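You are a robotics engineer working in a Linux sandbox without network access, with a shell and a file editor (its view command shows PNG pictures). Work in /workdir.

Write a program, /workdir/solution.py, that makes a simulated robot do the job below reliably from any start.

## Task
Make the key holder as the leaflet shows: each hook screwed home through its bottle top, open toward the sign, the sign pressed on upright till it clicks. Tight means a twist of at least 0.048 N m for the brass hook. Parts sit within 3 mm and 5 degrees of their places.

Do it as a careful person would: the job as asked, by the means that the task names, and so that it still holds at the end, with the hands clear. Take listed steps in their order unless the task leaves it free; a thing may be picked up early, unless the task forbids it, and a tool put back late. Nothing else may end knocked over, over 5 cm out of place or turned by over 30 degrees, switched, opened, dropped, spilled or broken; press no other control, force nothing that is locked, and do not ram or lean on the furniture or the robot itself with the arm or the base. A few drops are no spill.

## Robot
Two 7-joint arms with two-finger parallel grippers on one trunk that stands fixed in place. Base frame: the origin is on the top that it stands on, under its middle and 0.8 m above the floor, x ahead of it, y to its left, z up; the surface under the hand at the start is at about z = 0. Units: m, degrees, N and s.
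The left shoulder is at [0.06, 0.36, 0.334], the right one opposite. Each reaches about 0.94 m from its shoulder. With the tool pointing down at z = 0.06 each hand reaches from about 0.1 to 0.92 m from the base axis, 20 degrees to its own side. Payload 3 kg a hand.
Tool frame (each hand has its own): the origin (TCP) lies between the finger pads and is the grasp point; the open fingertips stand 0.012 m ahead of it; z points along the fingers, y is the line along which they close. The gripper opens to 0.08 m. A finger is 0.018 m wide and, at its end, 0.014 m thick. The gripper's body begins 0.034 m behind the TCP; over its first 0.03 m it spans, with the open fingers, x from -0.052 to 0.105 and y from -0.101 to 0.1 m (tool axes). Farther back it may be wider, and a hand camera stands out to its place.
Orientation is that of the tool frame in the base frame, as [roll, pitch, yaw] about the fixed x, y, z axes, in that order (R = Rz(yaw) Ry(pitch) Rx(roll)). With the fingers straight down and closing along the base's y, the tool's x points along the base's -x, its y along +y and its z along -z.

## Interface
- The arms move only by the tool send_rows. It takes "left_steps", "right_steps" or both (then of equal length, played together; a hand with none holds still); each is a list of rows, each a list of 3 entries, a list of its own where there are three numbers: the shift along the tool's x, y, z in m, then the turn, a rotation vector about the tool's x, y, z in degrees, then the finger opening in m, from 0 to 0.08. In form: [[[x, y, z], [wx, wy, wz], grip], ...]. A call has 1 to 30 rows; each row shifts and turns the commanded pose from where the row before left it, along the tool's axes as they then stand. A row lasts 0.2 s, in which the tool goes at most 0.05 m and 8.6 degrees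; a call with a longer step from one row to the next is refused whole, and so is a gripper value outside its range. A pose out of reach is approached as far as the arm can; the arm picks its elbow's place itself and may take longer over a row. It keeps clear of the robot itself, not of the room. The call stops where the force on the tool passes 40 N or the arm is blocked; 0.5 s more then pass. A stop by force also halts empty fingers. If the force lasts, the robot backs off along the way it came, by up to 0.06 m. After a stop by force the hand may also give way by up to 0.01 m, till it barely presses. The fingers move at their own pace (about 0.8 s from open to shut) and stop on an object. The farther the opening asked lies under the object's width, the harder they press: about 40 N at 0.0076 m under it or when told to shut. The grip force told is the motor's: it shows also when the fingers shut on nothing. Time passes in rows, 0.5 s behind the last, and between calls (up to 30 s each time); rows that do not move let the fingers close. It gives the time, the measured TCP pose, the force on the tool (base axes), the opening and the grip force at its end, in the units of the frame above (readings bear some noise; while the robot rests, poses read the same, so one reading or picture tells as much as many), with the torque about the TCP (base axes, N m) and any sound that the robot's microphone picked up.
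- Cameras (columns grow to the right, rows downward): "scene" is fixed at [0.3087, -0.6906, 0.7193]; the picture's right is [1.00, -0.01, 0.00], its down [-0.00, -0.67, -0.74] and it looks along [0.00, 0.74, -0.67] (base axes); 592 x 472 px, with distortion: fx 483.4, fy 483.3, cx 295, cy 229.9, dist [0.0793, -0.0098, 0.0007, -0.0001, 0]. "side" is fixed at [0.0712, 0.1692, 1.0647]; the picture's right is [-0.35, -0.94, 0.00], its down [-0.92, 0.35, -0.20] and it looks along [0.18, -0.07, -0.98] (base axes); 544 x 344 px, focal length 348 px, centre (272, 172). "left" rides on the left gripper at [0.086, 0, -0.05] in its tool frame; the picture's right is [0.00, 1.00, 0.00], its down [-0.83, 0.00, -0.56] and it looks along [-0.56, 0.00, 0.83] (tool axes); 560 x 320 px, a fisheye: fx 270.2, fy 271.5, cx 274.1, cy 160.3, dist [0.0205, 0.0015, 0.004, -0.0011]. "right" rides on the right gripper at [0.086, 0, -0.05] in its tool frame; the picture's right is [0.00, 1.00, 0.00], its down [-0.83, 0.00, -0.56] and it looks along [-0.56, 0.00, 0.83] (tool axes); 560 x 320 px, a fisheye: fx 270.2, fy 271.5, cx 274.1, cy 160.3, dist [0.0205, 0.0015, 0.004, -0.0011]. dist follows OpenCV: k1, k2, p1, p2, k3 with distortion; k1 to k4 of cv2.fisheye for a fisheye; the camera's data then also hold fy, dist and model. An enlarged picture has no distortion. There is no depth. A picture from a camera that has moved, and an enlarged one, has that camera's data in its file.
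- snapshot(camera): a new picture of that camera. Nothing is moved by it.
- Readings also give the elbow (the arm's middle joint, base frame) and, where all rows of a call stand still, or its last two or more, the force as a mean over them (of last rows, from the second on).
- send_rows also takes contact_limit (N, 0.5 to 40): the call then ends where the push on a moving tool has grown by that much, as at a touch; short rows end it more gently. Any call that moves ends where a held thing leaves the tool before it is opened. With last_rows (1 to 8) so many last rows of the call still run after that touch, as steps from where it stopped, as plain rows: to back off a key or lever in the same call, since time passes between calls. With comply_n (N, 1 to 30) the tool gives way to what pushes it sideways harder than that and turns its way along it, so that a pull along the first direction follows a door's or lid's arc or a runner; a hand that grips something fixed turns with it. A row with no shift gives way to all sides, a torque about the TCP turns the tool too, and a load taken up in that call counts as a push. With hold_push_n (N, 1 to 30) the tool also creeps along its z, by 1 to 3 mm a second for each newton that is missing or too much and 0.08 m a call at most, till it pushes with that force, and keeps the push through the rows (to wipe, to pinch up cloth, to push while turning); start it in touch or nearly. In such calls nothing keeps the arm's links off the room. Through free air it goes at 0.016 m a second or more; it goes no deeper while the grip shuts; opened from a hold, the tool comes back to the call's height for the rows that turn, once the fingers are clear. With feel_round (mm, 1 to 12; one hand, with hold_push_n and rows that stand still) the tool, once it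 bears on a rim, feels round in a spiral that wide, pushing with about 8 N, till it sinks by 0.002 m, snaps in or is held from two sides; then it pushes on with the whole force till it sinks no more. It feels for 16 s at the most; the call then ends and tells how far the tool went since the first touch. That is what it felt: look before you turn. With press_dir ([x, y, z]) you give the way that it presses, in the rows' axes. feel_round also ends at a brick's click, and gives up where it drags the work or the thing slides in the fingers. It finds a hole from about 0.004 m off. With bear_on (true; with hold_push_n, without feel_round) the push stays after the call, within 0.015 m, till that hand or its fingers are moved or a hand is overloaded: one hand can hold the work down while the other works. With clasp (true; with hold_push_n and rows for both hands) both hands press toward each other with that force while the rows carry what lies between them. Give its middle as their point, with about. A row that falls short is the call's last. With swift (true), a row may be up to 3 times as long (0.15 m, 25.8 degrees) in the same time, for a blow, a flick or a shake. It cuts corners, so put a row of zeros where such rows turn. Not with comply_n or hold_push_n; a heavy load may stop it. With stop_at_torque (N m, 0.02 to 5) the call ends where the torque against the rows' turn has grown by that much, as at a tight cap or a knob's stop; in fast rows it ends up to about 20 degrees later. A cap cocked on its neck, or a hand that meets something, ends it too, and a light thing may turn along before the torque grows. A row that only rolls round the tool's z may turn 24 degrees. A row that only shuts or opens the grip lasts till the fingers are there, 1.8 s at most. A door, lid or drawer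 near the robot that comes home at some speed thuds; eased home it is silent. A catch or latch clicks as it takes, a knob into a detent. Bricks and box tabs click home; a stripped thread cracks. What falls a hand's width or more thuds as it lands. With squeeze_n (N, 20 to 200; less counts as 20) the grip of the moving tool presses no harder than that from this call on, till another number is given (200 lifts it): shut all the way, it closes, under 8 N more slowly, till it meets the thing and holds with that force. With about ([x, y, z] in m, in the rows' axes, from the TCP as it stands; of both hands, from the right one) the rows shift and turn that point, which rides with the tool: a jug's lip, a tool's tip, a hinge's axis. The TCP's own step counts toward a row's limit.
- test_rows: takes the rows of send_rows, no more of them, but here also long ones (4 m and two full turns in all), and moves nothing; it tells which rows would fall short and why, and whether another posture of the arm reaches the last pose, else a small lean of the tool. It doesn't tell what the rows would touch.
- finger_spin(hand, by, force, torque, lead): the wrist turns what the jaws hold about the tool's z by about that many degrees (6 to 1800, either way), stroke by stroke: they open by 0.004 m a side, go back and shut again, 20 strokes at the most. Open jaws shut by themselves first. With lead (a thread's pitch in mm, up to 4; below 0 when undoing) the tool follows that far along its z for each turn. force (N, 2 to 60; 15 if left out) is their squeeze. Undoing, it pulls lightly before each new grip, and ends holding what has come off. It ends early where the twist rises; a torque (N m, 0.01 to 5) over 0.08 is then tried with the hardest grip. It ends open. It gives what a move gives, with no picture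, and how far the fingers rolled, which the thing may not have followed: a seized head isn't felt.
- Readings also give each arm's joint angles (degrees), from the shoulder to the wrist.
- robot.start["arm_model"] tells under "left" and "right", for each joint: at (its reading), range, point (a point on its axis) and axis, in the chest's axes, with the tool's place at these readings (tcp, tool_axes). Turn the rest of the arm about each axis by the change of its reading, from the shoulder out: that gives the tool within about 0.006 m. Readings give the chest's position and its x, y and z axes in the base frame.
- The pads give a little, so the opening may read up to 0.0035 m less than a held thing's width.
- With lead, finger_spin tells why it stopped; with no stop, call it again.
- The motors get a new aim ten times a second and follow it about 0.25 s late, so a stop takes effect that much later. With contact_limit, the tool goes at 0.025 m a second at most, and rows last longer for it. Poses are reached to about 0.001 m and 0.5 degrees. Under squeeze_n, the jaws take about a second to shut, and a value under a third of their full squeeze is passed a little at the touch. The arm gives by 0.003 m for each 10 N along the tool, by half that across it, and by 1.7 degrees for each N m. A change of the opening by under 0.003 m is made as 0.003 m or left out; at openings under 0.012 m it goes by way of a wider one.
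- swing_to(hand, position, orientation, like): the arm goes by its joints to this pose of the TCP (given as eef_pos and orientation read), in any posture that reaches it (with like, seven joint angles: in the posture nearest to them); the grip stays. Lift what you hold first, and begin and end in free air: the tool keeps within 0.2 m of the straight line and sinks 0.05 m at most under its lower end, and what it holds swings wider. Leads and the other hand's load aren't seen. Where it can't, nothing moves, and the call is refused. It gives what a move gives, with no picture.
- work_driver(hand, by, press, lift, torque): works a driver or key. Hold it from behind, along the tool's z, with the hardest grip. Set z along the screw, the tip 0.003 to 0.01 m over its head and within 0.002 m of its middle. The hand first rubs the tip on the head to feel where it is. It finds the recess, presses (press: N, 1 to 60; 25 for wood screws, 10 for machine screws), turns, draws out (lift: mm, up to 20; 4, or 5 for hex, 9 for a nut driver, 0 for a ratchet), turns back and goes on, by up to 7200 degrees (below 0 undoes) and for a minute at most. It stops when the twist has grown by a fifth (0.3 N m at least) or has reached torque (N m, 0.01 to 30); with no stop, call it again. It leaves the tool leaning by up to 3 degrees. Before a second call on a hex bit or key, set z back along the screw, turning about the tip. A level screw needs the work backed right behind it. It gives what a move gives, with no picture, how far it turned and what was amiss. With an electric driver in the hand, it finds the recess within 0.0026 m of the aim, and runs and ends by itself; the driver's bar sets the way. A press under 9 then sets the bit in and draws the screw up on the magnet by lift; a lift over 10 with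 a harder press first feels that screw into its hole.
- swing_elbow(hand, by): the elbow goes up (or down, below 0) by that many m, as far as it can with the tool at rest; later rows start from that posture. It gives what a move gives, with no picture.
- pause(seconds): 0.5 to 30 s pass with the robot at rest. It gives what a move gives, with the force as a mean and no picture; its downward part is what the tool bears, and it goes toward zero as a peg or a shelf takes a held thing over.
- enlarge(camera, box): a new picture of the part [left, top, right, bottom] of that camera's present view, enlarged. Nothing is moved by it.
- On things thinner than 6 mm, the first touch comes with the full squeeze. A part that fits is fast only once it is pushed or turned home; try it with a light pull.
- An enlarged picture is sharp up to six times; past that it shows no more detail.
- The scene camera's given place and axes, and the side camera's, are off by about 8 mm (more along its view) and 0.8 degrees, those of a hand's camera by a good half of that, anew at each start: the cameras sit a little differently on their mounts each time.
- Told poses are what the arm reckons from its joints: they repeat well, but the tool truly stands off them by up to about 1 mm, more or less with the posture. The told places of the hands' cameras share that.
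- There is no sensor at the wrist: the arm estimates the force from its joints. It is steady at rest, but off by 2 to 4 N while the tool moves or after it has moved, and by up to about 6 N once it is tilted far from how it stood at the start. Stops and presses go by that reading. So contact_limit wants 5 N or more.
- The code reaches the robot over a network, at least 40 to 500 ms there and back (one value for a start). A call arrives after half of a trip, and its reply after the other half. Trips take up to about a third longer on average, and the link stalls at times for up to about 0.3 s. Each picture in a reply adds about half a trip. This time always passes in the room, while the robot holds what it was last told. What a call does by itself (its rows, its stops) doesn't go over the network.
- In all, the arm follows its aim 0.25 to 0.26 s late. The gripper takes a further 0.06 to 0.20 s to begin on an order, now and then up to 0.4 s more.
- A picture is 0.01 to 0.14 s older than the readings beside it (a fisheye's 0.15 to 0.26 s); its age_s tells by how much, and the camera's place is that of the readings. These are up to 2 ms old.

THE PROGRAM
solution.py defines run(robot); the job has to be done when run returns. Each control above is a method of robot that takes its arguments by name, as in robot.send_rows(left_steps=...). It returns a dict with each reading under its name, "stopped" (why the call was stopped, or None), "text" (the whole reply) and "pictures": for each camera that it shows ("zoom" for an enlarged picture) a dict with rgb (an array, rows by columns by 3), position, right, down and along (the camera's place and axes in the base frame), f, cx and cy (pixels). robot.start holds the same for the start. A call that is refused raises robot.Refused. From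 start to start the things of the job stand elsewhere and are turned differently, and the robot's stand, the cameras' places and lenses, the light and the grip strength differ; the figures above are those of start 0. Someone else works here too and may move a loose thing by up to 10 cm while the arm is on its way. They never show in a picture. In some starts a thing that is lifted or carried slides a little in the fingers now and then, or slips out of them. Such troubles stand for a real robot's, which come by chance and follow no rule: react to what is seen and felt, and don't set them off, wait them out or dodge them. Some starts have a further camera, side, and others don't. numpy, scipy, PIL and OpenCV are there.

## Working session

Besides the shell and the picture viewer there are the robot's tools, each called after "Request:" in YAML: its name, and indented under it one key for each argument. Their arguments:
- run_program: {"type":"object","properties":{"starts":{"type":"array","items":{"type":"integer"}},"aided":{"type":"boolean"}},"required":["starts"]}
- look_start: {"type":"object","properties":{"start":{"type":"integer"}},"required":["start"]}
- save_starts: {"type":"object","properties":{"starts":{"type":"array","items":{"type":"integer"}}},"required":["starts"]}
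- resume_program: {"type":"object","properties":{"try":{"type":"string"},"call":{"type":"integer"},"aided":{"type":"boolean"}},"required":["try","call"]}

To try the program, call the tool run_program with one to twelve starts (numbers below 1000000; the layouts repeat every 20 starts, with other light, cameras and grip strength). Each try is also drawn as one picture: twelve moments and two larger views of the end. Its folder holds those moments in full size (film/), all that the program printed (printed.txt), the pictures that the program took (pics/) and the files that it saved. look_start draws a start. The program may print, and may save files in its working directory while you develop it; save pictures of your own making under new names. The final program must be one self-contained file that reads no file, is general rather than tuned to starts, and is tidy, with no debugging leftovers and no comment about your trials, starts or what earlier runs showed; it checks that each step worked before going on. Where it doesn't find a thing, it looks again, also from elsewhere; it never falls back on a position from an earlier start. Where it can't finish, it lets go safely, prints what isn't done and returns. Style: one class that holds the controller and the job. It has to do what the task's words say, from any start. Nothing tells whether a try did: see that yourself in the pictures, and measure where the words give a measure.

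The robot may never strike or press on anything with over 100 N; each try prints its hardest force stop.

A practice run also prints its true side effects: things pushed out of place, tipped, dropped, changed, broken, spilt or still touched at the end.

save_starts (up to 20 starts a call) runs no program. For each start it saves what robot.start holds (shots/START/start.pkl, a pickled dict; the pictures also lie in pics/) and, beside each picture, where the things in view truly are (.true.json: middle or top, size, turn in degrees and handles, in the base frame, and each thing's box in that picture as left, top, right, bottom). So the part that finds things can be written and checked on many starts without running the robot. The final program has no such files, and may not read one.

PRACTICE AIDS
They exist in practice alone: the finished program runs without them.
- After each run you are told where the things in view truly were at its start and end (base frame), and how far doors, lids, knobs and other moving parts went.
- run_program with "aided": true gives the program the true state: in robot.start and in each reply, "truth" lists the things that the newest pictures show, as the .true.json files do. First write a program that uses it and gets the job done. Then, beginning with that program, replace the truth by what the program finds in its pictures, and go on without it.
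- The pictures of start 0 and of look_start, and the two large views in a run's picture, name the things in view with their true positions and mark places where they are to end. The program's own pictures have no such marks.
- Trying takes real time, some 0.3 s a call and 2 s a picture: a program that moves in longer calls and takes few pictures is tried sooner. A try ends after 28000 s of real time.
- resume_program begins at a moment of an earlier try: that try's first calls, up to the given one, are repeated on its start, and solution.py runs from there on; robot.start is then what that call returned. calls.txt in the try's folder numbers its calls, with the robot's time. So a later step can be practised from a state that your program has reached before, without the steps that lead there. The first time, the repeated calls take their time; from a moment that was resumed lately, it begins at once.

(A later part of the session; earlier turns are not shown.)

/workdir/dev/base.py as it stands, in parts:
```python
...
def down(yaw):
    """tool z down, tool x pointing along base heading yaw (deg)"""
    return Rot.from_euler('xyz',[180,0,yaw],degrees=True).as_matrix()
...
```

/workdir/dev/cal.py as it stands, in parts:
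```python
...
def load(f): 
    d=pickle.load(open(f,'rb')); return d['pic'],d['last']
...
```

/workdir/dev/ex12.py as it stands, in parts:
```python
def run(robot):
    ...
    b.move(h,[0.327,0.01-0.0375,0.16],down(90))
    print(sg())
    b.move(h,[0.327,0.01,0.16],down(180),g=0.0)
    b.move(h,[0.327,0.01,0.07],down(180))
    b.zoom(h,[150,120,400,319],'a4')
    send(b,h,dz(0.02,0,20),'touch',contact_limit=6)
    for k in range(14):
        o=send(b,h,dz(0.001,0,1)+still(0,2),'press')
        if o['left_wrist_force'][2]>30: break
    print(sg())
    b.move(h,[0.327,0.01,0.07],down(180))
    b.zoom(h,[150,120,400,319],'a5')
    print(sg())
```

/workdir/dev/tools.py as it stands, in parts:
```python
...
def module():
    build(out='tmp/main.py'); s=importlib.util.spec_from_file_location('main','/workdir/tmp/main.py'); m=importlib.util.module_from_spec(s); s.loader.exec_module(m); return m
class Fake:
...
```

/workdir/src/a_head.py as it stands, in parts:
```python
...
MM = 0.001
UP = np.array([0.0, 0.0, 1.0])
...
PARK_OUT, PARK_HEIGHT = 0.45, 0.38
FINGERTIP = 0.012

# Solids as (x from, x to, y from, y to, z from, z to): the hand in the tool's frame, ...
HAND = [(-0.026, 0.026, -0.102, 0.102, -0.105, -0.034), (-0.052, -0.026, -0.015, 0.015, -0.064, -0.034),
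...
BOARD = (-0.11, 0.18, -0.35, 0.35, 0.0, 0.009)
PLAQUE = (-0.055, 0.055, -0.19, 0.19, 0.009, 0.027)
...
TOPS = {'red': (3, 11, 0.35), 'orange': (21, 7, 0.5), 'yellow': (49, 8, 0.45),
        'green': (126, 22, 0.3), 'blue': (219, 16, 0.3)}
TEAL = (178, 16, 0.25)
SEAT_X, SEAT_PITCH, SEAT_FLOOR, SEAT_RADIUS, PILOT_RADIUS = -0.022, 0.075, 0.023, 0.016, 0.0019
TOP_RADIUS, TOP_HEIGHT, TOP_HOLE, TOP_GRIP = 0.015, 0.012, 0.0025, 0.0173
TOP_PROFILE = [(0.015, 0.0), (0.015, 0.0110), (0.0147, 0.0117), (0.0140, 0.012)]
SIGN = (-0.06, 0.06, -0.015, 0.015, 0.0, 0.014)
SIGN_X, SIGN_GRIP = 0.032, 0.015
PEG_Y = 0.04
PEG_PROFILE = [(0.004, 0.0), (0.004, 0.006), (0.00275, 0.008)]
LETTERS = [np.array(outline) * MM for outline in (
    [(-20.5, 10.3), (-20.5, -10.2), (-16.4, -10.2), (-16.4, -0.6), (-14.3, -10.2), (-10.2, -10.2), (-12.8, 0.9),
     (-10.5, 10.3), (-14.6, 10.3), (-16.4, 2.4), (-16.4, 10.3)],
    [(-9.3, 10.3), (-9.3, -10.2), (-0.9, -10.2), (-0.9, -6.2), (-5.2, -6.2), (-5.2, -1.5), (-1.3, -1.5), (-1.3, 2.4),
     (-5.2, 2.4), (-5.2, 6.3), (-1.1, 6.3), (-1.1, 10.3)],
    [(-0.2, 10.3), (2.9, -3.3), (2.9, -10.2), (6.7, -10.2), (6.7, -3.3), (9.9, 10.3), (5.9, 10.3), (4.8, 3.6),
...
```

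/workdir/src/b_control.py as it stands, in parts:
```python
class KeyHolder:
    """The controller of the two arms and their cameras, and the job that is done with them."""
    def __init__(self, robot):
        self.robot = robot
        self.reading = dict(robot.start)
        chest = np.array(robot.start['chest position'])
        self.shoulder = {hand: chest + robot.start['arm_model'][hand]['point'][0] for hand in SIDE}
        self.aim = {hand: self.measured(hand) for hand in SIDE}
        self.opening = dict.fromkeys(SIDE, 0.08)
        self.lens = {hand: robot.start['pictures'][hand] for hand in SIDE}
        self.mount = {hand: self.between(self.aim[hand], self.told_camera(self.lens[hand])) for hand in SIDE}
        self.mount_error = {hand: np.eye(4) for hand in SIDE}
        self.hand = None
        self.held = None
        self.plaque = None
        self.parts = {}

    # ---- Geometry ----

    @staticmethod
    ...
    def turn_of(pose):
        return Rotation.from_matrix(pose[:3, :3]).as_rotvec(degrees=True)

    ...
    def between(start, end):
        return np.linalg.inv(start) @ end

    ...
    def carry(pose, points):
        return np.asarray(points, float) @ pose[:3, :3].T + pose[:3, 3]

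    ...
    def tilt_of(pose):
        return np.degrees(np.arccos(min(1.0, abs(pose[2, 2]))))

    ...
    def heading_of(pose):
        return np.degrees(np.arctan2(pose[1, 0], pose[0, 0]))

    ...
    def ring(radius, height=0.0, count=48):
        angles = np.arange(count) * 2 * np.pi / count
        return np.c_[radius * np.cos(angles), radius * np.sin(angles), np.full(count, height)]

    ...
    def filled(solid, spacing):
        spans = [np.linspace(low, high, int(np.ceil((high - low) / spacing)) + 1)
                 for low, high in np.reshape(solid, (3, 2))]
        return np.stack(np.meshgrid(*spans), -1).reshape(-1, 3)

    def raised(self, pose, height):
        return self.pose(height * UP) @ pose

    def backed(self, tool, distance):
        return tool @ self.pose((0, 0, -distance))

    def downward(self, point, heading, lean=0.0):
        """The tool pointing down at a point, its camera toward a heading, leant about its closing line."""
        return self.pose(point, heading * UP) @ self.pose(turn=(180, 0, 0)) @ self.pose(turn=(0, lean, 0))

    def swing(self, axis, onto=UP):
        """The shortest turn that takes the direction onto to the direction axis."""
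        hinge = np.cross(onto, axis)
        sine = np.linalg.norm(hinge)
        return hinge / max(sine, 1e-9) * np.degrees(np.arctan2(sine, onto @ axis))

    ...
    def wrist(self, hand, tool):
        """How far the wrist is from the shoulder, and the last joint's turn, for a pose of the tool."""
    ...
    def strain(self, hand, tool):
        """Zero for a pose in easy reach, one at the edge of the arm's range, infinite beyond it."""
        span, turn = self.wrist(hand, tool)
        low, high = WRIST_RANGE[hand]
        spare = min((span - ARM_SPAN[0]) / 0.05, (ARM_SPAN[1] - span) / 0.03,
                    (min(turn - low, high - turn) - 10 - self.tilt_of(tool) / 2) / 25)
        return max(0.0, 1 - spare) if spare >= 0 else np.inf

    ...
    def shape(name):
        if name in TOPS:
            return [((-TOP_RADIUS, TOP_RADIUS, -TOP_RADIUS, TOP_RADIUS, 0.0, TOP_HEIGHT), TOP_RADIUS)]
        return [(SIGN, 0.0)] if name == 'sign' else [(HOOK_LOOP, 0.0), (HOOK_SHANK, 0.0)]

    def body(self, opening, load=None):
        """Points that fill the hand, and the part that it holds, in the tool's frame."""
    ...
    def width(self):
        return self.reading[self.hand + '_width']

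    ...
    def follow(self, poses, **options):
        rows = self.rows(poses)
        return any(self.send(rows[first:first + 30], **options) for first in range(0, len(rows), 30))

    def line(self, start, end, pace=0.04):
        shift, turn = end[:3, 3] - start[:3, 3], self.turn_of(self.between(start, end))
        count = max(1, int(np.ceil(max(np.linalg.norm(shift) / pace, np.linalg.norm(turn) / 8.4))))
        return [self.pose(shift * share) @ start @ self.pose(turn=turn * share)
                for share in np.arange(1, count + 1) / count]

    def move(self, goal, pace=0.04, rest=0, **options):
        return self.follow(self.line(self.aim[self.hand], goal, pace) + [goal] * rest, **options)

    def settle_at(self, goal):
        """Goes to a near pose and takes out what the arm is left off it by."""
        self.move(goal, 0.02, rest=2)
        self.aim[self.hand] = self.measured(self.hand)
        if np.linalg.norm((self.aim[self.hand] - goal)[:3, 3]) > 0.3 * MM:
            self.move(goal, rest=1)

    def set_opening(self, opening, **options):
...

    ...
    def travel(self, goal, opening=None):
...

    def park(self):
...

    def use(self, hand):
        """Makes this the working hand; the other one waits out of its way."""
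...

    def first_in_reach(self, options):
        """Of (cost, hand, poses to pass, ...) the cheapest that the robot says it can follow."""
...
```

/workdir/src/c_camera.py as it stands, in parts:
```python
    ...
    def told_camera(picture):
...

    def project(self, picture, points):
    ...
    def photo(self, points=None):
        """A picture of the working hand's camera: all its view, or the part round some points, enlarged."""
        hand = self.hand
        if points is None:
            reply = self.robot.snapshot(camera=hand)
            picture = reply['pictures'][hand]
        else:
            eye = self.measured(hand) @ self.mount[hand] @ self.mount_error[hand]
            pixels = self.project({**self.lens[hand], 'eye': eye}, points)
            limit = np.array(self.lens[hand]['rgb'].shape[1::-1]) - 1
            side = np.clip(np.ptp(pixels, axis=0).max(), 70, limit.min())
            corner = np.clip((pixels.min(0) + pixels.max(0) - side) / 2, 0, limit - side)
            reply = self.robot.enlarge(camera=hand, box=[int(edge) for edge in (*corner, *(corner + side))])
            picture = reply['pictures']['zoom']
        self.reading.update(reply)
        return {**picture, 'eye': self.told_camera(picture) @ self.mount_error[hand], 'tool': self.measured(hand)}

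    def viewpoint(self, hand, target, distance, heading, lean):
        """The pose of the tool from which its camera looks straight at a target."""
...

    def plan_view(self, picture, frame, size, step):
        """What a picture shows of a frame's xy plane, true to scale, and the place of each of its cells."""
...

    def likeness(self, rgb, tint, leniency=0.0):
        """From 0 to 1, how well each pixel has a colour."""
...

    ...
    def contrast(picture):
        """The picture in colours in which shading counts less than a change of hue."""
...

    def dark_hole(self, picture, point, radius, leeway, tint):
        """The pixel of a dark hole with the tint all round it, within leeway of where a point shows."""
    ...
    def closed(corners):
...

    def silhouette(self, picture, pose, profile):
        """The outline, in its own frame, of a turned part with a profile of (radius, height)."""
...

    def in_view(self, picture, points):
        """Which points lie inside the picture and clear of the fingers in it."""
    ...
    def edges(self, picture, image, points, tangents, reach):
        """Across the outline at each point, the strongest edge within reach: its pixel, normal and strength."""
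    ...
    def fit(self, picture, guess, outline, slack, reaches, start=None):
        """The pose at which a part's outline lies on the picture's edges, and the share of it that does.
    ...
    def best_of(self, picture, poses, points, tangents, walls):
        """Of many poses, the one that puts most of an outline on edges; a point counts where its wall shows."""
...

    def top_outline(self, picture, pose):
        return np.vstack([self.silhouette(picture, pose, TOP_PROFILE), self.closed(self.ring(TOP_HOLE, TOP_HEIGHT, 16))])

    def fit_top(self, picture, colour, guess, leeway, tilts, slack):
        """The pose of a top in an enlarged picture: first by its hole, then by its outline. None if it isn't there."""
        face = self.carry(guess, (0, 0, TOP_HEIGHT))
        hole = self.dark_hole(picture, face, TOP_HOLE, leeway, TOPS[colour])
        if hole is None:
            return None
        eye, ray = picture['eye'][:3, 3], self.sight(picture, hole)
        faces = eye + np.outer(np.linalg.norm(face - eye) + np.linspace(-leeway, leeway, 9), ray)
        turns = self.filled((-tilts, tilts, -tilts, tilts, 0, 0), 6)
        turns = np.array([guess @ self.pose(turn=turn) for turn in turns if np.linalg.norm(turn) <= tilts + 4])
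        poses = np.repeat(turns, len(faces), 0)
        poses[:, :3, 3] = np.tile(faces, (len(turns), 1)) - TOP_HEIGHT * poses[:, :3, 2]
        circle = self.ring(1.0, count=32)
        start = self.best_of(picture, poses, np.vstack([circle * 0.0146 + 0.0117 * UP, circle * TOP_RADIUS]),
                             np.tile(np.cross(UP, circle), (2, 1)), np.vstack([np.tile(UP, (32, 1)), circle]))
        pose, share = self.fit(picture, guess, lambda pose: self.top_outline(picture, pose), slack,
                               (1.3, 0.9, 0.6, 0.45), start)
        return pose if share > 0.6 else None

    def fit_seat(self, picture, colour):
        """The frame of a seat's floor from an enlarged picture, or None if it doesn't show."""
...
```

View /workdir/tmp/a.png

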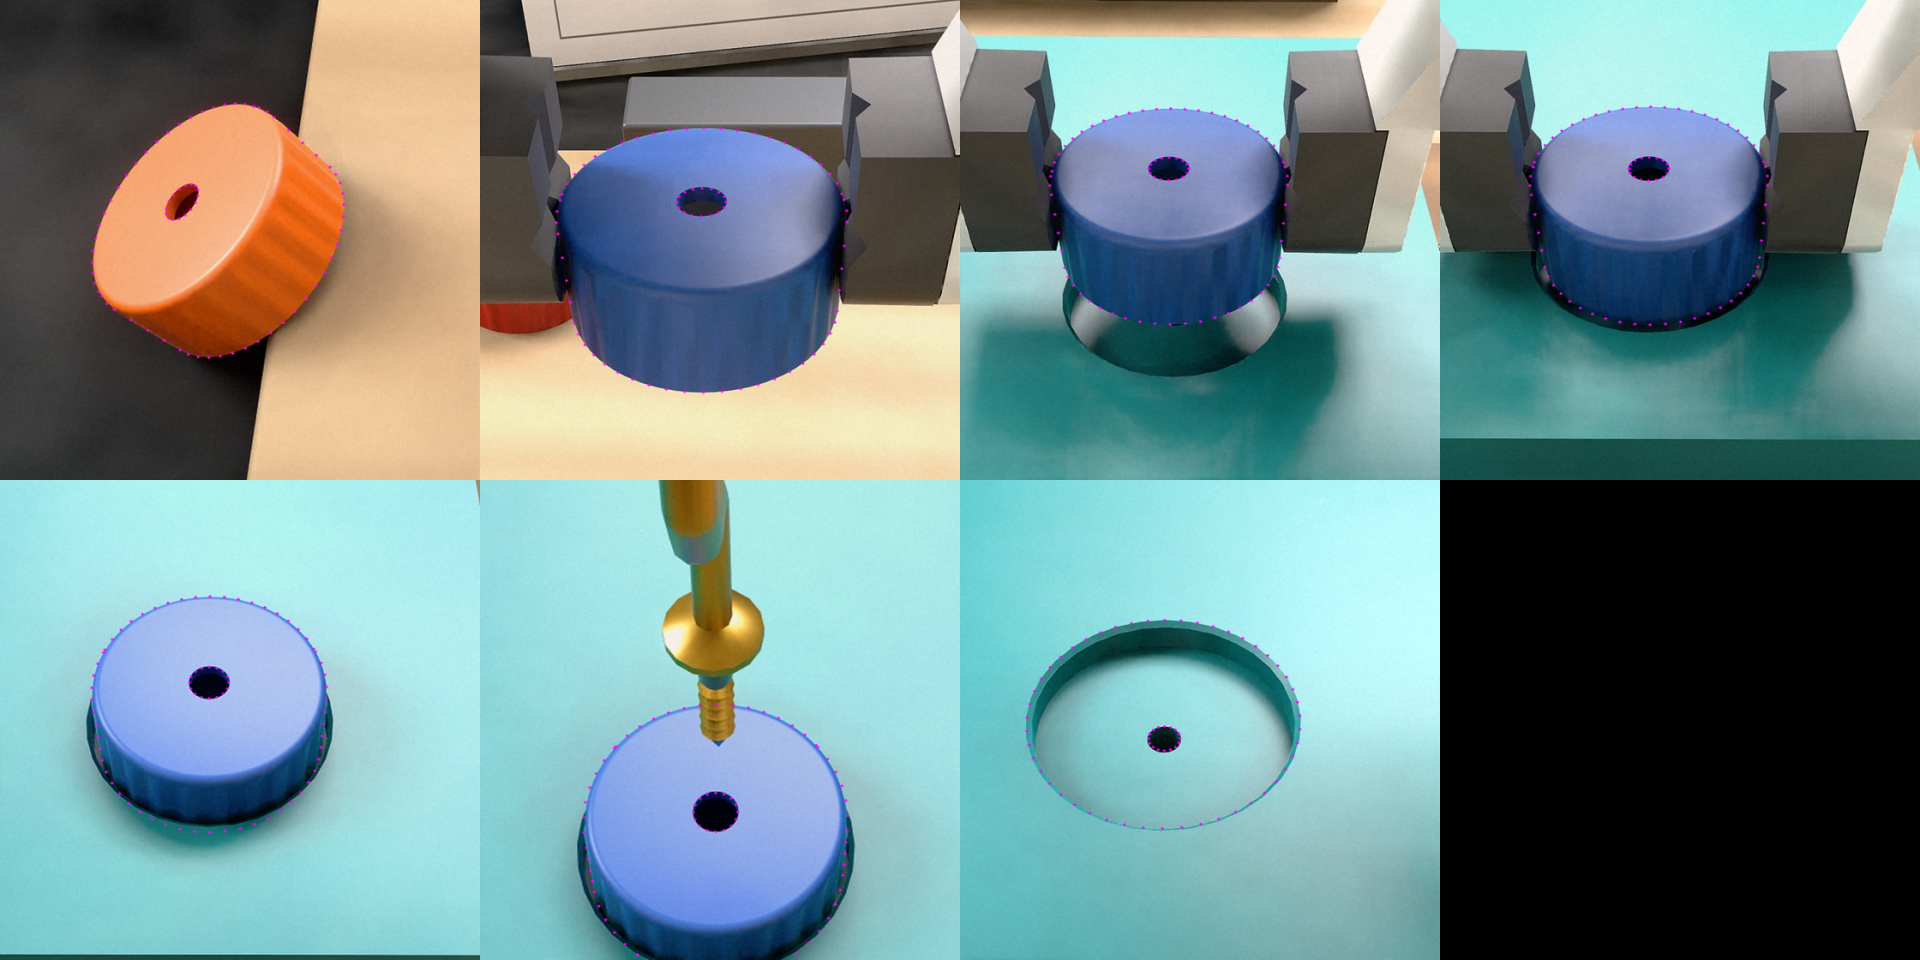

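```bash
cd /workdir && python3 - <<'P'
s=open('src/c_camera.py').read()
old=s[s.index("    def top_outline"):s.index("    def fit_top")]
new='''    def top_outline(self, picture, pose, sunk):
        """The outline of a top and its hole; of one that may be sunk in a seat, only that of its face."""
        if sunk:
            outer = self.closed(self.ring(*TOP_PROFILE[2]))
        else:
            outer = self.silhouette(picture, pose, TOP_PROFILE)
        return np.vstack([outer, self.closed(self.ring(TOP_HOLE, TOP_HEIGHT, 16))])

'''
s=s.replace(old,new)
s=s.replace("def fit_top(self, picture, colour, guess, leeway, tilts, slack):","def fit_top(self, picture, colour, guess, leeway, tilts, slack, sunk=False):")
s=s.replace('''        start = self.best_of(picture, poses, np.vstack([circle * 0.0146 + 0.0117 * UP, circle * TOP_RADIUS]),
                             np.tile(np.cross(UP, circle), (2, 1)), np.vstack([np.tile(UP, (32, 1)), circle]))
        pose, share = self.fit(picture, guess, lambda pose: self.top_outline(picture, pose), slack,''','''        rims = np.vstack([self.ring(*TOP_PROFILE[2], 32), self.ring(*TOP_PROFILE[0], 32)])
        start = self.best_of(picture, poses, rims, np.tile(np.cross(UP, circle), (2, 1)),
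                             np.vstack([np.tile(UP, (32, 1)), circle * (not sunk)]))
        pose, share = self.fit(picture, guess, lambda pose: self.top_outline(picture, pose, sunk), slack,''')
s+='''    def fit_pegs(self, picture):
        """The frame in which the sign lies on the plaque, from the two pegs in a picture. None if one doesn't show."""
        guess, places = self.sign_place(), []
        for side in (1, -1):
            foot = guess @ self.pose((side * PEG_Y, 0, 0))
            view, cells = self.plan_view(picture, self.raised(foot, 0.004), (0.026, 0.026), 0.25 * MM)
            lab = self.contrast({'rgb': view})
            brown = cv2.filter2D(lab[..., 1] - np.median(lab[..., 1]), -1, self.disc(17))[26:-26, 26:-26]
            if brown.max() < 8:
                return None
            start = foot.copy()
            start[:2, 3] = cells[26:-26, 26:-26].reshape(-1, 3)[brown.argmax(), :2]
            pose, share = self.fit(picture, start, lambda pose: self.silhouette(picture, pose, PEG_PROFILE),
                                   (2, 2, 0.05, 0.05, 0.05, 0.01), (1.2, 0.8, 0.5))
            if share < 0.5:
                return None
            places.append(pose[:3, 3])
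        eye, along = picture['eye'][:3, 3], places[0] - places[1]
        stretch = 2 * PEG_Y / np.linalg.norm(along)
        if abs(stretch - 1) > 0.03:
            return None
        return self.pose(eye + (np.mean(places, 0) - eye) * stretch, np.degrees(np.arctan2(along[1], along[0])) * UP)

    @staticmethod
    def disc(radius):
        rows, columns = np.ogrid[-radius:radius + 1, -radius:radius + 1]
        inside = (np.hypot(rows, columns) <= radius).astype(np.float32)
        return inside / inside.sum()

    def drawing(self, outlines, heading, half, step):
        """Filled outlines, turned by a heading, on a square of cells about their origin."""
        canvas = np.zeros((8 * half + 4,) * 2, np.uint8)
        turned = self.pose(turn=heading * UP)[:2, :2]
        for outline in outlines:
            cv2.fillPoly(canvas, [np.round(outline @ turned.T * 4 / step + 4 * half + 1.5).astype(np.int32)], 255)
        return cv2.resize(canvas, (2 * half + 1,) * 2, interpolation=cv2.INTER_AREA).astype(np.float32) / 255

    def sign_outline(self):
        face = self.filled(SIGN[:4] + (SIGN[5],) * 2, 1)[[0, 1, 3, 2]]
        return np.vstack([self.closed(face)] + [self.closed(np.c_[letter, np.full(len(letter), SIGN[5])])
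                                                for letter in LETTERS])

    def fit_sign(self, picture, guesses, slack):
        """The pose of the sign: first by its word, near one of the guesses, then by all its edges. Else None."""
        step, best = 0.5 * MM, (0.55, None, None)
        for guess in guesses:
            view, cells = self.plan_view(picture, guess @ self.pose((0, 0, SIGN[5])), (0.08, 0.08), step)
            for heading in np.add.outer((0, 180), np.arange(-12, 13, 4)).ravel():
                word = self.drawing(LETTERS, heading, 50, step)[22:-22]
                match = cv2.matchTemplate(-view[..., 1].astype(np.float32), word, cv2.TM_CCOEFF_NORMED)
                row, column = np.unravel_index(match.argmax(), match.shape)
                if match.max() > best[0]:
                    start = guess @ self.pose(turn=heading * UP)
                    start[:3, 3] = cells[row + 28, column + 50] - SIGN[5] * guess[:3, 2]
                    best = (match.max(), start, heading)
        if best[1] is None:
            return None
        outline = self.sign_outline()
        pose, share = self.fit(picture, best[1], lambda pose: outline, slack, (1.5, 1.2, 1.0, 0.8, 0.6))
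        return pose if share > 0.6 else None

'''
open('src/c_camera.py','w').write(s)
P
cat > src/d_find.py <<'P'
    # ---- Finding the work ----

    def seat(self, colour):
        return self.plaque @ self.pose((SEAT_X, (2 - list(TOPS).index(colour)) * SEAT_PITCH, SEAT_FLOOR))

    def sign_place(self):
        return self.plaque @ self.pose((SIGN_X, 0, PLAQUE[5]), -90 * UP)

    def place_of(self, name):
        return self.seat(name) if name in TOPS else self.sign_place()

    @staticmethod
    def title(name):
        return name + ' top' if name in TOPS else name

    def spot_plaque(self, picture):
        """The frame of the plaque, if a picture shows all of it."""
        step = 2 * MM
        view, cells = self.plan_view(picture, self.pose((0.4, 0, PLAQUE[5])), (0.7, 1.4), step)
        teal = cv2.morphologyEx((self.likeness(view, TEAL) > 0.5).astype(np.uint8), cv2.MORPH_OPEN, np.ones((5, 5)))
        for blob in cv2.findContours(teal, cv2.RETR_EXTERNAL, cv2.CHAIN_APPROX_SIMPLE)[0]:
            (column, row), sides, angle = cv2.minAreaRect(blob)
            if np.allclose(np.sort(sides) * step, (2 * PLAQUE[1], 2 * PLAQUE[3]), atol=0.02):
                heading = (angle + 90 * (sides[0] > sides[1]) + 90) % 180 - 90
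                return self.pose(cells[0, 0] * (1, 1, 0) + (column * step, row * step, 0), heading * UP)
        return None

    def overview(self, hand, point):
        """A picture straight down from high over a point of the table."""
        self.use(hand)
        self.travel(self.viewpoint(hand, np.r_[point, 0.0], 0.42, 180, 34), 0.08)
        return self.photo()

    def survey(self):
        """Finds the plaque, trues up both hand cameras on it and notes where the parts lie."""
        for hand in SIDE:
            self.hand = hand
            self.move(self.raised(self.aim[hand], max(0.0, PARK_HEIGHT - self.aim[hand][2, 3])))
            self.park()
        for hand in ('right', 'left'):
            for point in ((0.33, 0.12), (0.33, 0.0), (0.33, 0.28), (0.45, 0.12)):
                picture = self.overview(hand, np.multiply(point, (1, SIDE[hand])))
                plaque = self.spot_plaque(picture) if self.plaque is None else self.plaque
                if plaque is not None:
                    break
            else:
                raise RuntimeError('the plaque is nowhere in sight')
            self.plaque = plaque
            for colour in TOPS:
                self.parts.setdefault(colour + ' hook', self.rack_place(colour))
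            self.calibrate()
            self.notice({**picture, 'eye': self.told_camera(picture) @ self.mount_error[hand]})

    def calibrate(self):
        """Finds how the working hand's camera truly sits, and the plaque with it, from views of the pilot holes."""
        hand, side, pictures = self.hand, SIDE[self.hand], []
        for along, heading, lean in ((-0.03, 180, 30), (-0.07, 180, 0), (-0.03, 180 - 80 * side, 0),
                                     (-0.01, 180 - 160 * side, 0)):
            target = self.carry(self.plaque, (SEAT_X, along * side, SEAT_FLOOR))
            self.travel(self.viewpoint(hand, target, 0.23, self.heading_of(self.plaque) + heading, lean))
            pictures.append(self.photo())
        holes = np.array([self.between(self.plaque, self.seat(colour))[:3, 3] for colour in TOPS])
        plaque, change = self.plaque, np.zeros(10)

        def trued(change):
            error = self.pose(change[:3] * MM, change[3:6])
            return ([{**picture, 'eye': self.told_camera(picture) @ error} for picture in pictures], error,
                    plaque @ self.pose(change[6:9] * MM, change[9] * UP))

        def misses(change):
            views, _, frame = trued(change)
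            return np.concatenate([self.project(views[view], self.carry(frame, hole)) - pixel
                                   for view, hole, pixel in seen] + [0.2 * change / (5, 5, 5, 1, 1, 1, 9, 9, 0.7, 3)])

        for leeway in (0.013, 0.004):
            views, _, frame = trued(change)
            seen = [(view, hole, self.dark_hole(views[view], point, PILOT_RADIUS, leeway, TEAL))
                    for view in range(len(views)) for hole, point in zip(holes, self.carry(frame, holes))
                    if self.in_view(views[view], point[None])[0]]
            seen = [sighting for sighting in seen if sighting[2] is not None]
            change = least_squares(misses, change, loss='soft_l1', f_scale=0.4).x
        if len(seen) < 9 or np.median(np.abs(misses(change))) > 0.5:
            raise RuntimeError("the plaque's seats don't show")
        _, self.mount_error[hand], self.plaque = trued(change)

    def resting(self, name, point, heading=0.0):
        """The pose in which a part whose middle is over a point most likely lies."""
        x, y, _ = self.carry(np.linalg.inv(self.plaque), point)
        over = np.array([x - np.clip(x, *BOARD[:2]), y - np.clip(y, *BOARD[2:4]), 0.0])
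        beyond = np.linalg.norm(over)
        if 0 < beyond < 0.013 and name in TOPS:
            middle = self.pose((x, y, 0.012), 30 * np.cross(UP, over / beyond))
            return self.plaque @ middle @ self.pose((0, 0, -TOP_HEIGHT / 2))
        on_plaque = abs(x) < PLAQUE[1] and abs(y) < PLAQUE[3]
        height = PLAQUE[5] if on_plaque else BOARD[5] if beyond < 0.005 else 0.0
        return self.plaque @ self.pose((x, y, height), (heading - self.heading_of(self.plaque)) * UP)

    def spot_top(self, view, cells, colour, step):
        """The cell of a plan view at which a top of that colour shows best, and how well."""
        tinted = self.likeness(view, TOPS[colour])
        inner, middle, outer = (cv2.filter2D(tinted, -1, self.disc(round(radius / step)))
                                for radius in (0.015, 0.024, 0.032))
        score = inner - 1.5 * np.maximum(0, (outer * 32 ** 2 - middle * 24 ** 2) / (32 ** 2 - 24 ** 2))
        return score.max(), cells.reshape(-1, 3)[score.argmax()], 0.0

    def spot_sign(self, view, cells, step):
        """The cell of a plan view at which the sign shows best, how well, and its heading."""
        brightest = view.max(2).astype(np.float32)
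        white = np.clip(1.25 - (1 - view.min(2) / (brightest + 1)) / 0.28, 0, 1)
        white *= np.clip(brightest / np.percentile(brightest, 98), 0, 1)
        face = self.sign_outline()[:4, 0, :2]
        best = (0.0, None, 0.0)
        for heading in range(0, 180, 6):
            inner, outer, word = (self.drawing([outline], heading, round(0.078 / step), step)
                                  for outline in (face, face + 0.012 * np.sign(face), face * (0.35, 0.7)))
            ends, border = inner - word, outer - inner
            score = cv2.filter2D(white, -1, ends / ends.sum() - 0.6 * border / border.sum() - 0.4 * word / word.sum())
            if score.max() > best[0]:
                best = (score.max(), cells.reshape(-1, 3)[score.argmax()], heading + self.heading_of(self.plaque))
        return best

    def notice(self, picture):
        """Notes where a wide picture shows the loose parts. Returns the names of those that it shows."""
        step, height, shown = 2 * MM, 0.018, []
        view, cells = self.plan_view(picture, self.plaque @ self.pose((0.025, 0, height)), (0.44, 0.9), step)
        eye = picture['eye'][:3, 3]
        view[np.linalg.norm(cells - eye, axis=2) > 2.4 * eye[2]] = 0
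        for name in self.loose:
            score, point, heading = (self.spot_top(view, cells, name, step) if name in TOPS
                                     else self.spot_sign(view, cells, step))
            if score < 0.4:
                continue
            face = self.resting(name, point)[2, 3] + (0.008 if name in TOPS else SIGN[5])
            pose = self.resting(name, eye + (point - eye) * (eye[2] - face) / (eye[2] - point[2]), heading)
            known = self.parts.get(name)
            if known is None or (np.linalg.norm((pose - known)[:2, 3]) > 0.012
                                 and self.in_view(picture, known[None, :3, 3])[0]):
                self.parts[name] = pose
            if np.linalg.norm((pose - self.parts[name])[:2, 3]) <= 0.012:
                shown.append(name)
        return shown

    def search(self, name):
        """Looks for a part from several places, until it shows."""
        self.parts.pop(name, None)
        side = SIDE[self.hand or 'left']
        for x, y in ((0.03, 0.1), (0.03, 0.3), (0.12, 0.0), (0.03, -0.1), (0.03, -0.3), (-0.03, 0.0)):
            hand = 'left' if (y or 1) * side > 0 else 'right'
            if name in self.notice(self.overview(hand, self.carry(self.plaque, (x, y * side, 0))[:2])):
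                return
        raise RuntimeError(f'the {self.title(name)} is nowhere in sight')

    def near_seat(self, colour, pose):
        return np.linalg.norm((pose - self.seat(colour))[:2, 3]) < 0.012

    def measure(self, name):
        """Looks closely at a part from where the hand is. Tells whether its pose is now known well."""
        before = self.parts[name]
        wide = self.photo()
        shown = name in self.notice(wide)
        guess = self.parts[name]
        if np.linalg.norm((guess - before)[:2, 3]) > 0.025:
            return False
        if name in TOPS:
            picture = self.photo(self.carry(guess, self.ring(0.03, TOP_HEIGHT / 2, 8)))
            pose = self.fit_top(picture, name, guess, 0.012, 42, (20, 20, 5, 30, 30, 0.01), self.near_seat(name, guess))
        else:
            pose = self.fit_sign(wide, [guess], (5, 5, 3, 15, 5, 5))
        if pose is not None:
            self.parts[name] = pose
        elif not shown:
            del self.parts[name]
        return pose is not None

P
cat > src/e_job.py <<'P'
    # ---- Picking up and putting down ----

    def holds(self, name, leans):
        """The ways to hold a top or the sign: the tool's pose in the part's frame, and the lean of each."""
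        if name in TOPS:
            spots = [(0.0, TOP_GRIP, heading) for heading in range(0, 360, 15)]
        else:
            spots = [(along, SIGN_GRIP, heading) for along, heading in
                     ((SEAT_PITCH / 2, 180), (-SEAT_PITCH / 2, 0), (0.0, 0), (0.0, 180))]
        return [(self.downward((along, 0, height + (name == 'sign') * abs(lean) * 0.00007), heading, lean), lean)
                for along, height, heading in spots for lean in leans]

    def approaches(self, tool, points, obstacles, upright=False):
        """For each hand that can come to a pose: the cost, the hand and the poses of its last stretch."""
        poses = [self.raised(tool, rise) if upright else self.backed(tool, rise) for rise in (0.055, 0.025, 0.0)]
        strains = {hand: max(self.strain(hand, pose) for pose in poses) for hand in SIDE}
        if min(strains.values()) == np.inf:
            return []
        room = min(self.room(pose, points, obstacles) for pose in poses)
        if room < 1.2 * MM:
            return []
        cost = max(0.0, 1 - room / 0.005) * 2 + self.tilt_of(tool) / 60
        return [(cost + strain, hand, poses) for hand, strain in strains.items() if strain < np.inf]

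    def settings(self, name, in_hand, place):
        """The ways to bring a part, held so, to a place; a top may lie there turned any way."""
        obstacles, points = self.obstacles(but=name), self.body(GAP)
        return [way for heading in (range(0, 360, 15) if name in TOPS else (0,))
                for way in self.approaches(place @ self.pose(turn=heading * UP) @ np.linalg.inv(in_hand),
                                           points, obstacles, upright=True)]

    def grasps(self, name, pose, leans=(0, 15, -15, 30, -30, 45, -45)):
        """The ways to pick up a part: cost, hand, poses, and whether it can go straight to its place from there."""
        obstacles, points = self.obstacles(but=name), self.body(GAP)
        place, onward, ways = self.raised(self.place_of(name), 0.003 * (name in TOPS)), {}, []
        for index, (hold, lean) in enumerate(self.holds(name, leans)):
            key = lean if name in TOPS else index
            if key not in onward:
                fits = -30 <= lean <= 15 if name in TOPS else lean == 0
                onward[key] = self.settings(name, np.linalg.inv(hold), place) if fits else []
            for cost, hand, poses in self.approaches(pose @ hold, points, obstacles):
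                rest = min([way[0] for way in onward[key] if way[1] == hand] + [2.5])
                ways.append((cost + rest + abs(lean) / 45 + self.effort(hand, poses[0]), hand, poses, rest < 2.5))
        return ways

    def effort(self, hand, tool):
        return abs(self.wrist(hand, tool)[1] - self.wrist(hand, self.aim[hand])[1]) / 900

    def pick_up(self, name):
        """Goes to a part, looks again and takes it. Tells whether it can go straight to its place; None if it is there."""
        exact = False
        for look in range(8):
            if name not in self.parts:
                self.search(name)
            way = self.first_in_reach(self.grasps(name, self.parts[name]))
            if way is None:
                raise RuntimeError(f'no hand can get at the {self.title(name)}')
            if exact and np.linalg.norm((way[2][0] - self.aim[self.hand])[:3, 3]) < 0.015 and np.linalg.norm(
                    self.turn_of(self.between(way[2][0], self.aim[self.hand]))) < 25:
                break
            self.travel(way[2][0], 0.06)
            exact = self.measure(name) or (name in self.parts and look % 2 and self.measure_from_above(name))
            if exact and self.in_place(name):
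                return None
        else:
            raise RuntimeError(f"the {self.title(name)} doesn't show clearly")
        above, near, grasp = way[2]
        self.opening[self.hand] = GAP
        self.follow(self.line(self.aim[self.hand], above, 0.02) + self.line(above, near, 0.02))
        self.settle_at(self.backed(grasp, 0.018))
        if self.move(grasp, 0.004, contact_limit=9) and np.linalg.norm((self.aim[self.hand] - grasp)[:3, 3]) > 0.003:
            self.move(above, 0.02)
            raise RuntimeError(f'the fingers met something at the {self.title(name)}')
        self.set_opening(0.0, squeeze_n=25 if name in TOPS else 40)
        if not 0.026 < self.width() < 0.033:
            self.set_opening(GAP)
            self.move(above, 0.02)
            raise RuntimeError(f'the fingers missed the {self.title(name)}')
        self.held = (name, self.between(grasp, self.parts[name]), self.width())
        self.move(near, 0.015)
        return way[3]

    def measure_from_above(self, name):
        """Looks closely at a part with the camera well over it."""
        target = self.parts[name][:3, 3]
        obstacles, points = self.obstacles(), self.body(0.08)
        views = [(hand, self.viewpoint(hand, target, 0.17, heading, lean), lean)
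                 for hand in SIDE for heading in range(0, 360, 30) for lean in (0, 17, 34)]
        way = self.first_in_reach([(self.strain(hand, tool) - lean / 40, hand, [tool]) for hand, tool, lean in views
                                   if self.room(tool, points, obstacles) > 0.016])
        if way is None:
            return False
        self.travel(way[2][0], 0.08)
        return self.measure(name)

    def in_place(self, name):
        pose, place = self.parts[name], self.place_of(name)
        off = self.between(place, pose)
        if name in TOPS:
            return np.linalg.norm(off[:2, 3]) < 0.003 and abs(off[2, 3]) < 0.002 and self.tilt_of(pose) < 4
        return np.linalg.norm(off[:2, 3]) < 0.003 and abs(off[2, 3]) < 0.003 and np.linalg.norm(self.turn_of(off)) < 3

    def let_go(self, pose):
        """Opens the fingers round a part that now rests in a pose, and draws the hand back."""
        name, self.held = self.held[0], None
        self.parts[name] = pose
        self.set_opening(GAP)
        self.move(self.backed(self.aim[self.hand], 0.055), 0.03, rest=2)

    def spare_places(self, name):
        """Free places where a part can be put down to be taken anew."""
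        if name in TOPS:
            places = [self.pose((0.028, y, PLAQUE[5])) for y in (-0.15, -0.1, 0.1, 0.15)]
            places += [self.pose((x, y, BOARD[5])) for x in (-0.05, 0.05) for y in (-0.25, 0.25)]
        else:
            places = [self.pose((x, y, BOARD[5]), heading * UP) for x in (-0.02, 0.06) for y in (-0.275, 0.275)
                      for heading in range(0, 360, 30)]
        points = self.filled(self.shape(name)[0][0], 0.012)
        obstacles = self.obstacles(but=name)
        return [self.plaque @ place for place in places
                if self.room(self.raised(self.plaque @ place, 0.007), points, obstacles) > 0.006]

    def put_down(self):
        """Sets the held part down where a hand can take it well and bring it to its place."""
        name, in_hand, _ = self.held
        ways = []
        for place in self.spare_places(name):
            there = [way for way in self.settings(name, in_hand, place) if way[1] == self.hand]
            if there:
                onward = min([way[0] for way in self.grasps(name, place, (0,))] + [9.0])
                onward += np.linalg.norm((place - self.aim[self.hand])[:3, 3])
                ways += [(cost + onward + self.effort(hand, poses[0]), hand, poses) for cost, hand, poses in there]
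        way = self.first_in_reach(ways)
        if way is None:
            raise RuntimeError(f'there is no room to put the {self.title(name)} down')
        _, near, rest = way[2]
        self.travel(near)
        self.move(self.raised(rest, -0.003), 0.003, contact_limit=7)
        self.let_go(rest @ in_hand)

    def bring(self, place, height):
        """Carries the held part to a height over a place. Tells whether the hand can get there."""
        name, in_hand, _ = self.held
        way = self.first_in_reach([(cost + self.effort(hand, poses[0]), hand, poses) for cost, hand, poses
                                   in self.settings(name, in_hand, place) if hand == self.hand])
        if way is not None:
            self.travel(self.raised(way[2][-1], height))
        return way is not None

    # ---- The tops ----

    def seat_top(self, colour):
        """One go at putting a top into its seat. Tells whether it is seen to sit there."""
        direct = self.pick_up(colour)
        if direct is None:
            return True
        if not (direct and self.bring(self.raised(self.seat(colour), 0.003), 0.035) and self.lower_top(colour)):
            self.put_down()
            return False
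        return self.measure(colour) and self.in_place(colour)

    def lower_top(self, colour):
        """Looks at the held top over its seat and sets it in. Tells whether both showed well enough for that."""
        guess = self.aim[self.hand] @ self.held[1]
        around = self.ring(0.022, 0.006, 8)
        picture = self.photo(np.vstack([self.carry(guess, around), self.carry(self.seat(colour), around)]))
        top = self.fit_top(picture, colour, guess, 0.008, 24, (4, 4, 3, 10, 10, 0.01))
        seat = self.fit_seat(picture, colour)
        if top is None or seat is None:
            return False
        level = self.pose(turn=-self.swing(top[:3, 2])) @ top
        level[:3, 3] = seat[:3, 3]
        goal = level @ self.between(top, picture['tool'])
        self.held = (colour, self.between(picture['tool'], top), self.held[2])
        if self.strain(self.hand, goal) == np.inf or self.room(
                self.raised(goal, 0.004), self.body(GAP), self.obstacles()) < 0.002:
            return False
        self.settle_at(self.raised(goal, 0.009))
        self.move(self.raised(goal, -0.001), 0.0012, contact_limit=9)
        self.let_go(seat)
        return True

    # ---- The sign ----

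    def mount_sign(self):
        """One go at putting the sign on its pegs and pressing it home. Tells whether it clicked."""
        direct = self.pick_up('sign')
        if direct is not None:
            if not (direct and self.lower_sign()):
                self.put_down()
                return False
            if not (self.measure('sign') and self.in_place('sign')):
                return False
        return self.press_sign()

    def lower_sign(self):
        """Looks at the held sign and the pegs beside it, and sets it on them. Tells whether that could be done."""
        place = self.sign_place()
        way = self.first_in_reach([way for way in self.settings('sign', self.held[1], place) if way[1] == self.hand])
        if way is None:
            return False
        self.travel(self.pose(self.plaque[:3, :3] @ (-0.045, 0, 0.05)) @ way[2][-1])
        picture = self.photo()
        guess = picture['tool'] @ self.held[1]
        sign = self.fit_sign(picture, [guess], (5, 2, 3, 2, 10, 2))
        pegs = self.fit_pegs(self.photo(self.carry(place, self.filled((-0.052, 0.052, -0.01, 0.01, 0, 0.008), 1))))
        if sign is None or pegs is None:
            return False
        self.held = ('sign', self.between(picture['tool'], sign), self.held[2])
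        goal = pegs @ np.linalg.inv(self.held[1])
        if self.strain(self.hand, goal) == np.inf or self.room(goal, self.body(GAP), self.obstacles()) < 0.002:
            return False
        self.move(self.raised(goal, 0.04), 0.02)
        self.settle_at(self.raised(goal, 0.013))
        self.move(self.raised(goal, -0.001), 0.0012, contact_limit=9)
        self.let_go(pegs)
        return True

    def press_sign(self):
        """Presses on the sign's middle with the shut fingers until it clicks."""
        face = self.carry(self.parts['sign'], (0, 0, SIGN[5] + FINGERTIP))
        obstacles, points = self.obstacles(but='sign'), self.body(0.0)
        way = self.first_in_reach([way for heading in (0, 180) for way in self.approaches(
            self.downward(face, self.heading_of(self.plaque) + heading), points, obstacles)])
        if way is None:
            return False
        above, near, touch = way[2]
        self.travel(above)
        self.set_opening(0.0, squeeze_n=40)
        self.settle_at(self.raised(touch, 0.008))
        self.clicked = False
        self.move(self.raised(touch, -0.004), 0.002, contact_limit=7)
        for _ in range(16):
            if self.clicked or self.reading[self.hand + '_wrist_force'][2] > 36:
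                break
            self.move(self.raised(self.aim[self.hand], -MM), rest=1, contact_limit=40)
        self.move(above, 0.02, rest=1)
        return self.clicked

P
cat > src/f_hook.py <<'P'
    # ---- The hooks ----

    def rack_place(self, colour):
        """The frame of a hook in the rack: at the top of its loop, with x the way that it is open."""
        return self.plaque @ self.pose((RACK_X, (2 - list(TOPS).index(colour)) * SEAT_PITCH, HOOK_RACKED))

    def fix_hook(self, colour):
        return False

P
cat > src/g_run.py <<'P'
    # ---- The job ----

    def recover(self):
        """After a step went wrong: puts down what the hand still holds."""
        if self.held:
            self.put_down()

    def attempt(self, step, *arguments, goes=8):
        """Repeats a step until it tells that it worked."""
        for _ in range(goes):
            try:
                self.recover()
                if step(*arguments):
                    return True
            except (RuntimeError, self.robot.Refused) as trouble:
                print(f'Trying again: {trouble}')
        return False

    def work(self):
        """Does the leaflet's steps in their order. Returns what is left undone."""
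        self.survey()
        for name in list(self.loose):
            if not (self.attempt(self.seat_top, name) if name in TOPS else self.attempt(self.mount_sign)):
                return [f'the {self.title(name)} is not in place, and the steps after it are not done']
            self.loose.remove(name)
        return [f'the hook on the {colour} top is not screwed home' for colour in TOPS
                if not self.attempt(self.fix_hook, colour, goes=4)]

    def run(self):
        try:
            undone = self.work()
        except (RuntimeError, self.robot.Refused) as trouble:
            undone = [f'nothing is done: {trouble}']
        self.attempt(lambda: self.park() is None, goes=2)
        print('Not done: ' + '; '.join(undone) if undone else 'The key holder is made.')


def run(robot):
    KeyHolder(robot).run()
P
python3 - <<'P'
s=open('/workdir/src/a_head.py').read()
s=s.replace("FINGERTIP = 0.012\n","FINGERTIP = 0.012\nGAP = 0.040\n")
s+='''# A hook, from the top of its loop down.
RACK_X, HOOK_RACKED = 0.13, 0.108
HOOK_LOOP = (-0.025, 0.025, -0.005, 0.005, -0.046, 0.002)
HOOK_SHANK = (-0.005, 0.005, -0.005, 0.005, -0.096, -0.046)

'''
open('/workdir/src/a_head.py','w').write(s)
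s=open('/workdir/src/b_control.py').read()
s=s.replace("        self.parts = {}\n","        self.parts = {}\n        self.loose = [*TOPS, 'sign']\n        self.clicked = False\n")
s=s.replace("        self.reading.update(reply)\n        for shift","        self.reading.update(reply)\n        self.clicked |= any(sound in str(reply.get('heard')) for sound in ('snap', 'click'))\n        for shift")
open('/workdir/src/b_control.py','w').write(s)
P
cat > tmp/t2.py <<'P'
import sys,time; sys.path.insert(0,'dev')
from tools import *
m=module()
def layout(s):
    T={}
    for f in sorted(glob.glob(f'shots/{s}/pics/*.true.json')):
        for t in json.load(open(f))['things']:
            if 'centre' in t: T[(t['name'],tuple(t['centre']))]=t
    return list(T.values())
def setup(s):
    k=m.KeyHolder(Fake(s)); L=layout(s); y0=np.mean([t['centre'][1] for t in L if 'hook' in t['name']])
    k.plaque=k.pose((0.295,y0,0))
    for c in m.TOPS: k.parts[c+' hook']=k.rack_place(c)
    for t in L:
        if 'drilled' in t['name']:
            c=t['name'].split()[1]; p=k.resting(c,t['centre'])
            if t['tilt']:
                ax=k.swing(p[:3,2]); ax=ax/max(np.linalg.norm(ax),1e-9)*t['tilt']; p=k.pose(t['centre'],ax)@k.pose((0,0,-0.006))
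            k.parts[c]=p
        if 'sign' in t['name']: k.parts['sign']=k.pose(t['centre'],(0,0,t['yaw']))@k.pose(turn=(-t['tilt'],0,0))@k.pose((0,0,-0.007))
    return k
if __name__=='__main__':
  for s in range(20):
    k=setup(s); out=[]; t0=time.time()
    for n in k.loose:
        W=sorted(k.grasps(n,k.parts[n]),key=lambda w:w[0])
        if W:
            w=W[0]; h=k.between(k.parts[n],w[2][-1]); out.append(f"{n[:3]}:{len(W)} c{w[0]:.1f} {w[1][0]} t{k.tilt_of(w[2][-1]):.0f} l{k.tilt_of(h):.0f} {'D' if w[3] else 'R'}")
        else: out.append(n[:3]+':NONE')
        k.parts[n]=k.place_of(n)
    print(s,' | '.join(out),round(time.time()-t0,1))
P
python3 tmp/t2.py
```

```text
0 red:62 c1.2 r t0 l0 D | ora:11 c3.3 l t44 l15 D | yel:94 c0.3 r t0 l0 D | gre:86 c0.5 r t0 l0 D | blu:105 c2.5 r t0 l0 R | sig:20 c1.7 l t0 l0 D 9.1
1 red:72 c1.2 r t0 l0 D | ora:13 c3.1 l t31 l0 R | yel:7 c2.9 l t15 l15 D | gre:13 c1.7 l t0 l0 D | blu:68 c0.9 r t0 l0 D | sig:20 c1.6 l t0 l0 D 9.4
2 red:129 c0.3 r t0 l0 D | ora:26 c1.4 l t28 l0 D | yel:NONE | gre:110 c2.5 r t0 l0 R | blu:12 c3.7 r t16 l15 R | sig:9 c3.6 l t0 l0 R 7.5
3 red:12 c2.5 r t16 l15 D | ora:101 c0.3 l t0 l0 D | yel:71 c0.6 l t0 l0 D | gre:80 c0.3 l t0 l0 D | blu:22 c3.1 r t31 l0 R | sig:2 c4.1 r t0 l0 R 7.3
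4 red:99 c0.3 r t0 l0 D | ora:103 c0.3 r t0 l0 D | yel:NONE | gre:22 c0.3 l t0 l0 D | blu:55 c1.2 l t0 l0 D | sig:20 c1.6 l t0 l0 D 7.0
5 red:107 c1.3 r t0 l0 D | ora:92 c0.3 r t0 l0 D | yel:66 c0.3 r t0 l0 D | gre:5 c3.4 r t11 l30 D | blu:10 c3.5 r t8 l30 D | sig:11 c1.7 l t0 l0 D 6.5
6 red:105 c0.3 r t0 l0 D | ora:42 c0.3 l t0 l0 D | yel:99 c0.3 r t0 l0 D | gre:42 c0.4 l t0 l0 D | blu:99 c2.5 r t0 l0 R | sig:13 c1.6 l t0 l0 D 6.4
7 red:2 c4.0 l t15 l15 D | ora:89 c0.3 r t0 l0 D | yel:92 c0.3 r t0 l0 D | gre:9 c3.7 r t8 l30 D | blu:91 c2.6 l t15 l15 D | sig:9 c3.4 l t0 l0 R 6.5
8 red:151 c0.3 r t0 l0 D | ora:18 c0.3 l t0 l0 D | yel:91 c0.9 r t0 l0 D | gre:93 c2.5 r t0 l0 R | blu:119 c2.5 r t0 l0 R | sig:2 c4.7 l t15 l15 R 8.0
9 red:7 c4.1 r t11 l30 D | ora:16 c0.3 l t0 l0 D | yel:132 c0.9 l t0 l0 D | gre:110 c2.5 r t0 l0 R | blu:50 c0.3 l t0 l0 D | sig:6 c5.0 r t15 l15 R 8.7
10 red:77 c0.3 r t0 l0 D | ora:23 c0.9 r t29 l0 D | yel:86 c0.3 r t0 l0 D | gre:92 c0.5 r t0 l0 D | blu:1 c4.4 l t11 l45 R | sig:21 c2.1 l t0 l0 D 7.2
11 red:116 c0.3 r t0 l0 D | ora:76 c0.3 r t0 l0 D | yel:11 c2.4 r t11 l15 D | gre:NONE | blu:111 c2.5 r t0 l0 R | sig:NONE 7.8
12 red:9 c3.3 r t1 l30 D | ora:26 c0.9 r t33 l0 D | yel:29 c0.4 l t0 l0 D | gre:44 c0.6 r t0 l0 D | blu:90 c2.5 r t0 l0 R | sig:NONE 8.0
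13 red:59 c0.3 r t0 l0 D | ora:9 c3.3 r t1 l30 D | yel:10 c1.0 l t41 l0 D | gre:2 c1.2 l t0 l0 D | blu:94 c2.5 r t0 l0 R | sig:16 c1.9 l t0 l0 D 7.4
14 red:49 c0.3 r t0 l0 D | ora:72 c0.3 r t0 l0 D | yel:89 c0.3 r t0 l0 D | gre:67 c0.6 r t0 l0 D | blu:18 c1.2 l t29 l0 D | sig:7 c3.7 r t0 l0 R 7.7
15 red:20 c0.3 r t0 l0 D | ora:5 c3.9 l t19 l15 D | yel:108 c0.3 r t0 l0 D | gre:91 c0.5 r t0 l0 D | blu:21 c2.5 r t18 l15 D | sig:9 c3.3 l t0 l0 R 8.0
16 red:3 c4.2 l t8 l30 D | ora:106 c0.3 r t0 l0 D | yel:27 c0.3 r t0 l0 D | gre:10 c3.0 r t9 l30 D | blu:95 c2.5 r t0 l0 R | sig:22 c1.7 l t0 l0 D 7.1
17 red:131 c0.3 r t0 l0 D | ora:115 c0.3 r t0 l0 D | yel:34 c0.3 l t0 l0 D | gre:11 c3.0 r t8 l30 D | blu:99 c2.5 r t0 l0 R | sig:2 c4.4 r t0 l0 R 8.2
18 red:9 c3.6 l t0 l0 R | ora:65 c0.5 r t0 l0 D | yel:18 c0.7 r t0 l0 D | gre:90 c0.8 r t0 l0 D | blu:17 c2.1 r t18 l15 D | sig:20 c2.2 r t0 l0 D 7.5
19 red:9 c3.9 l t34 l0 R | ora:62 c0.3 r t0 l0 D | yel:87 c0.3 r t0 l0 D | gre:3 c4.8 r t9 l45 R | blu:14 c1.3 l t26 l0 D | sig:18 c1.7 l t0 l0 D 7.0
```

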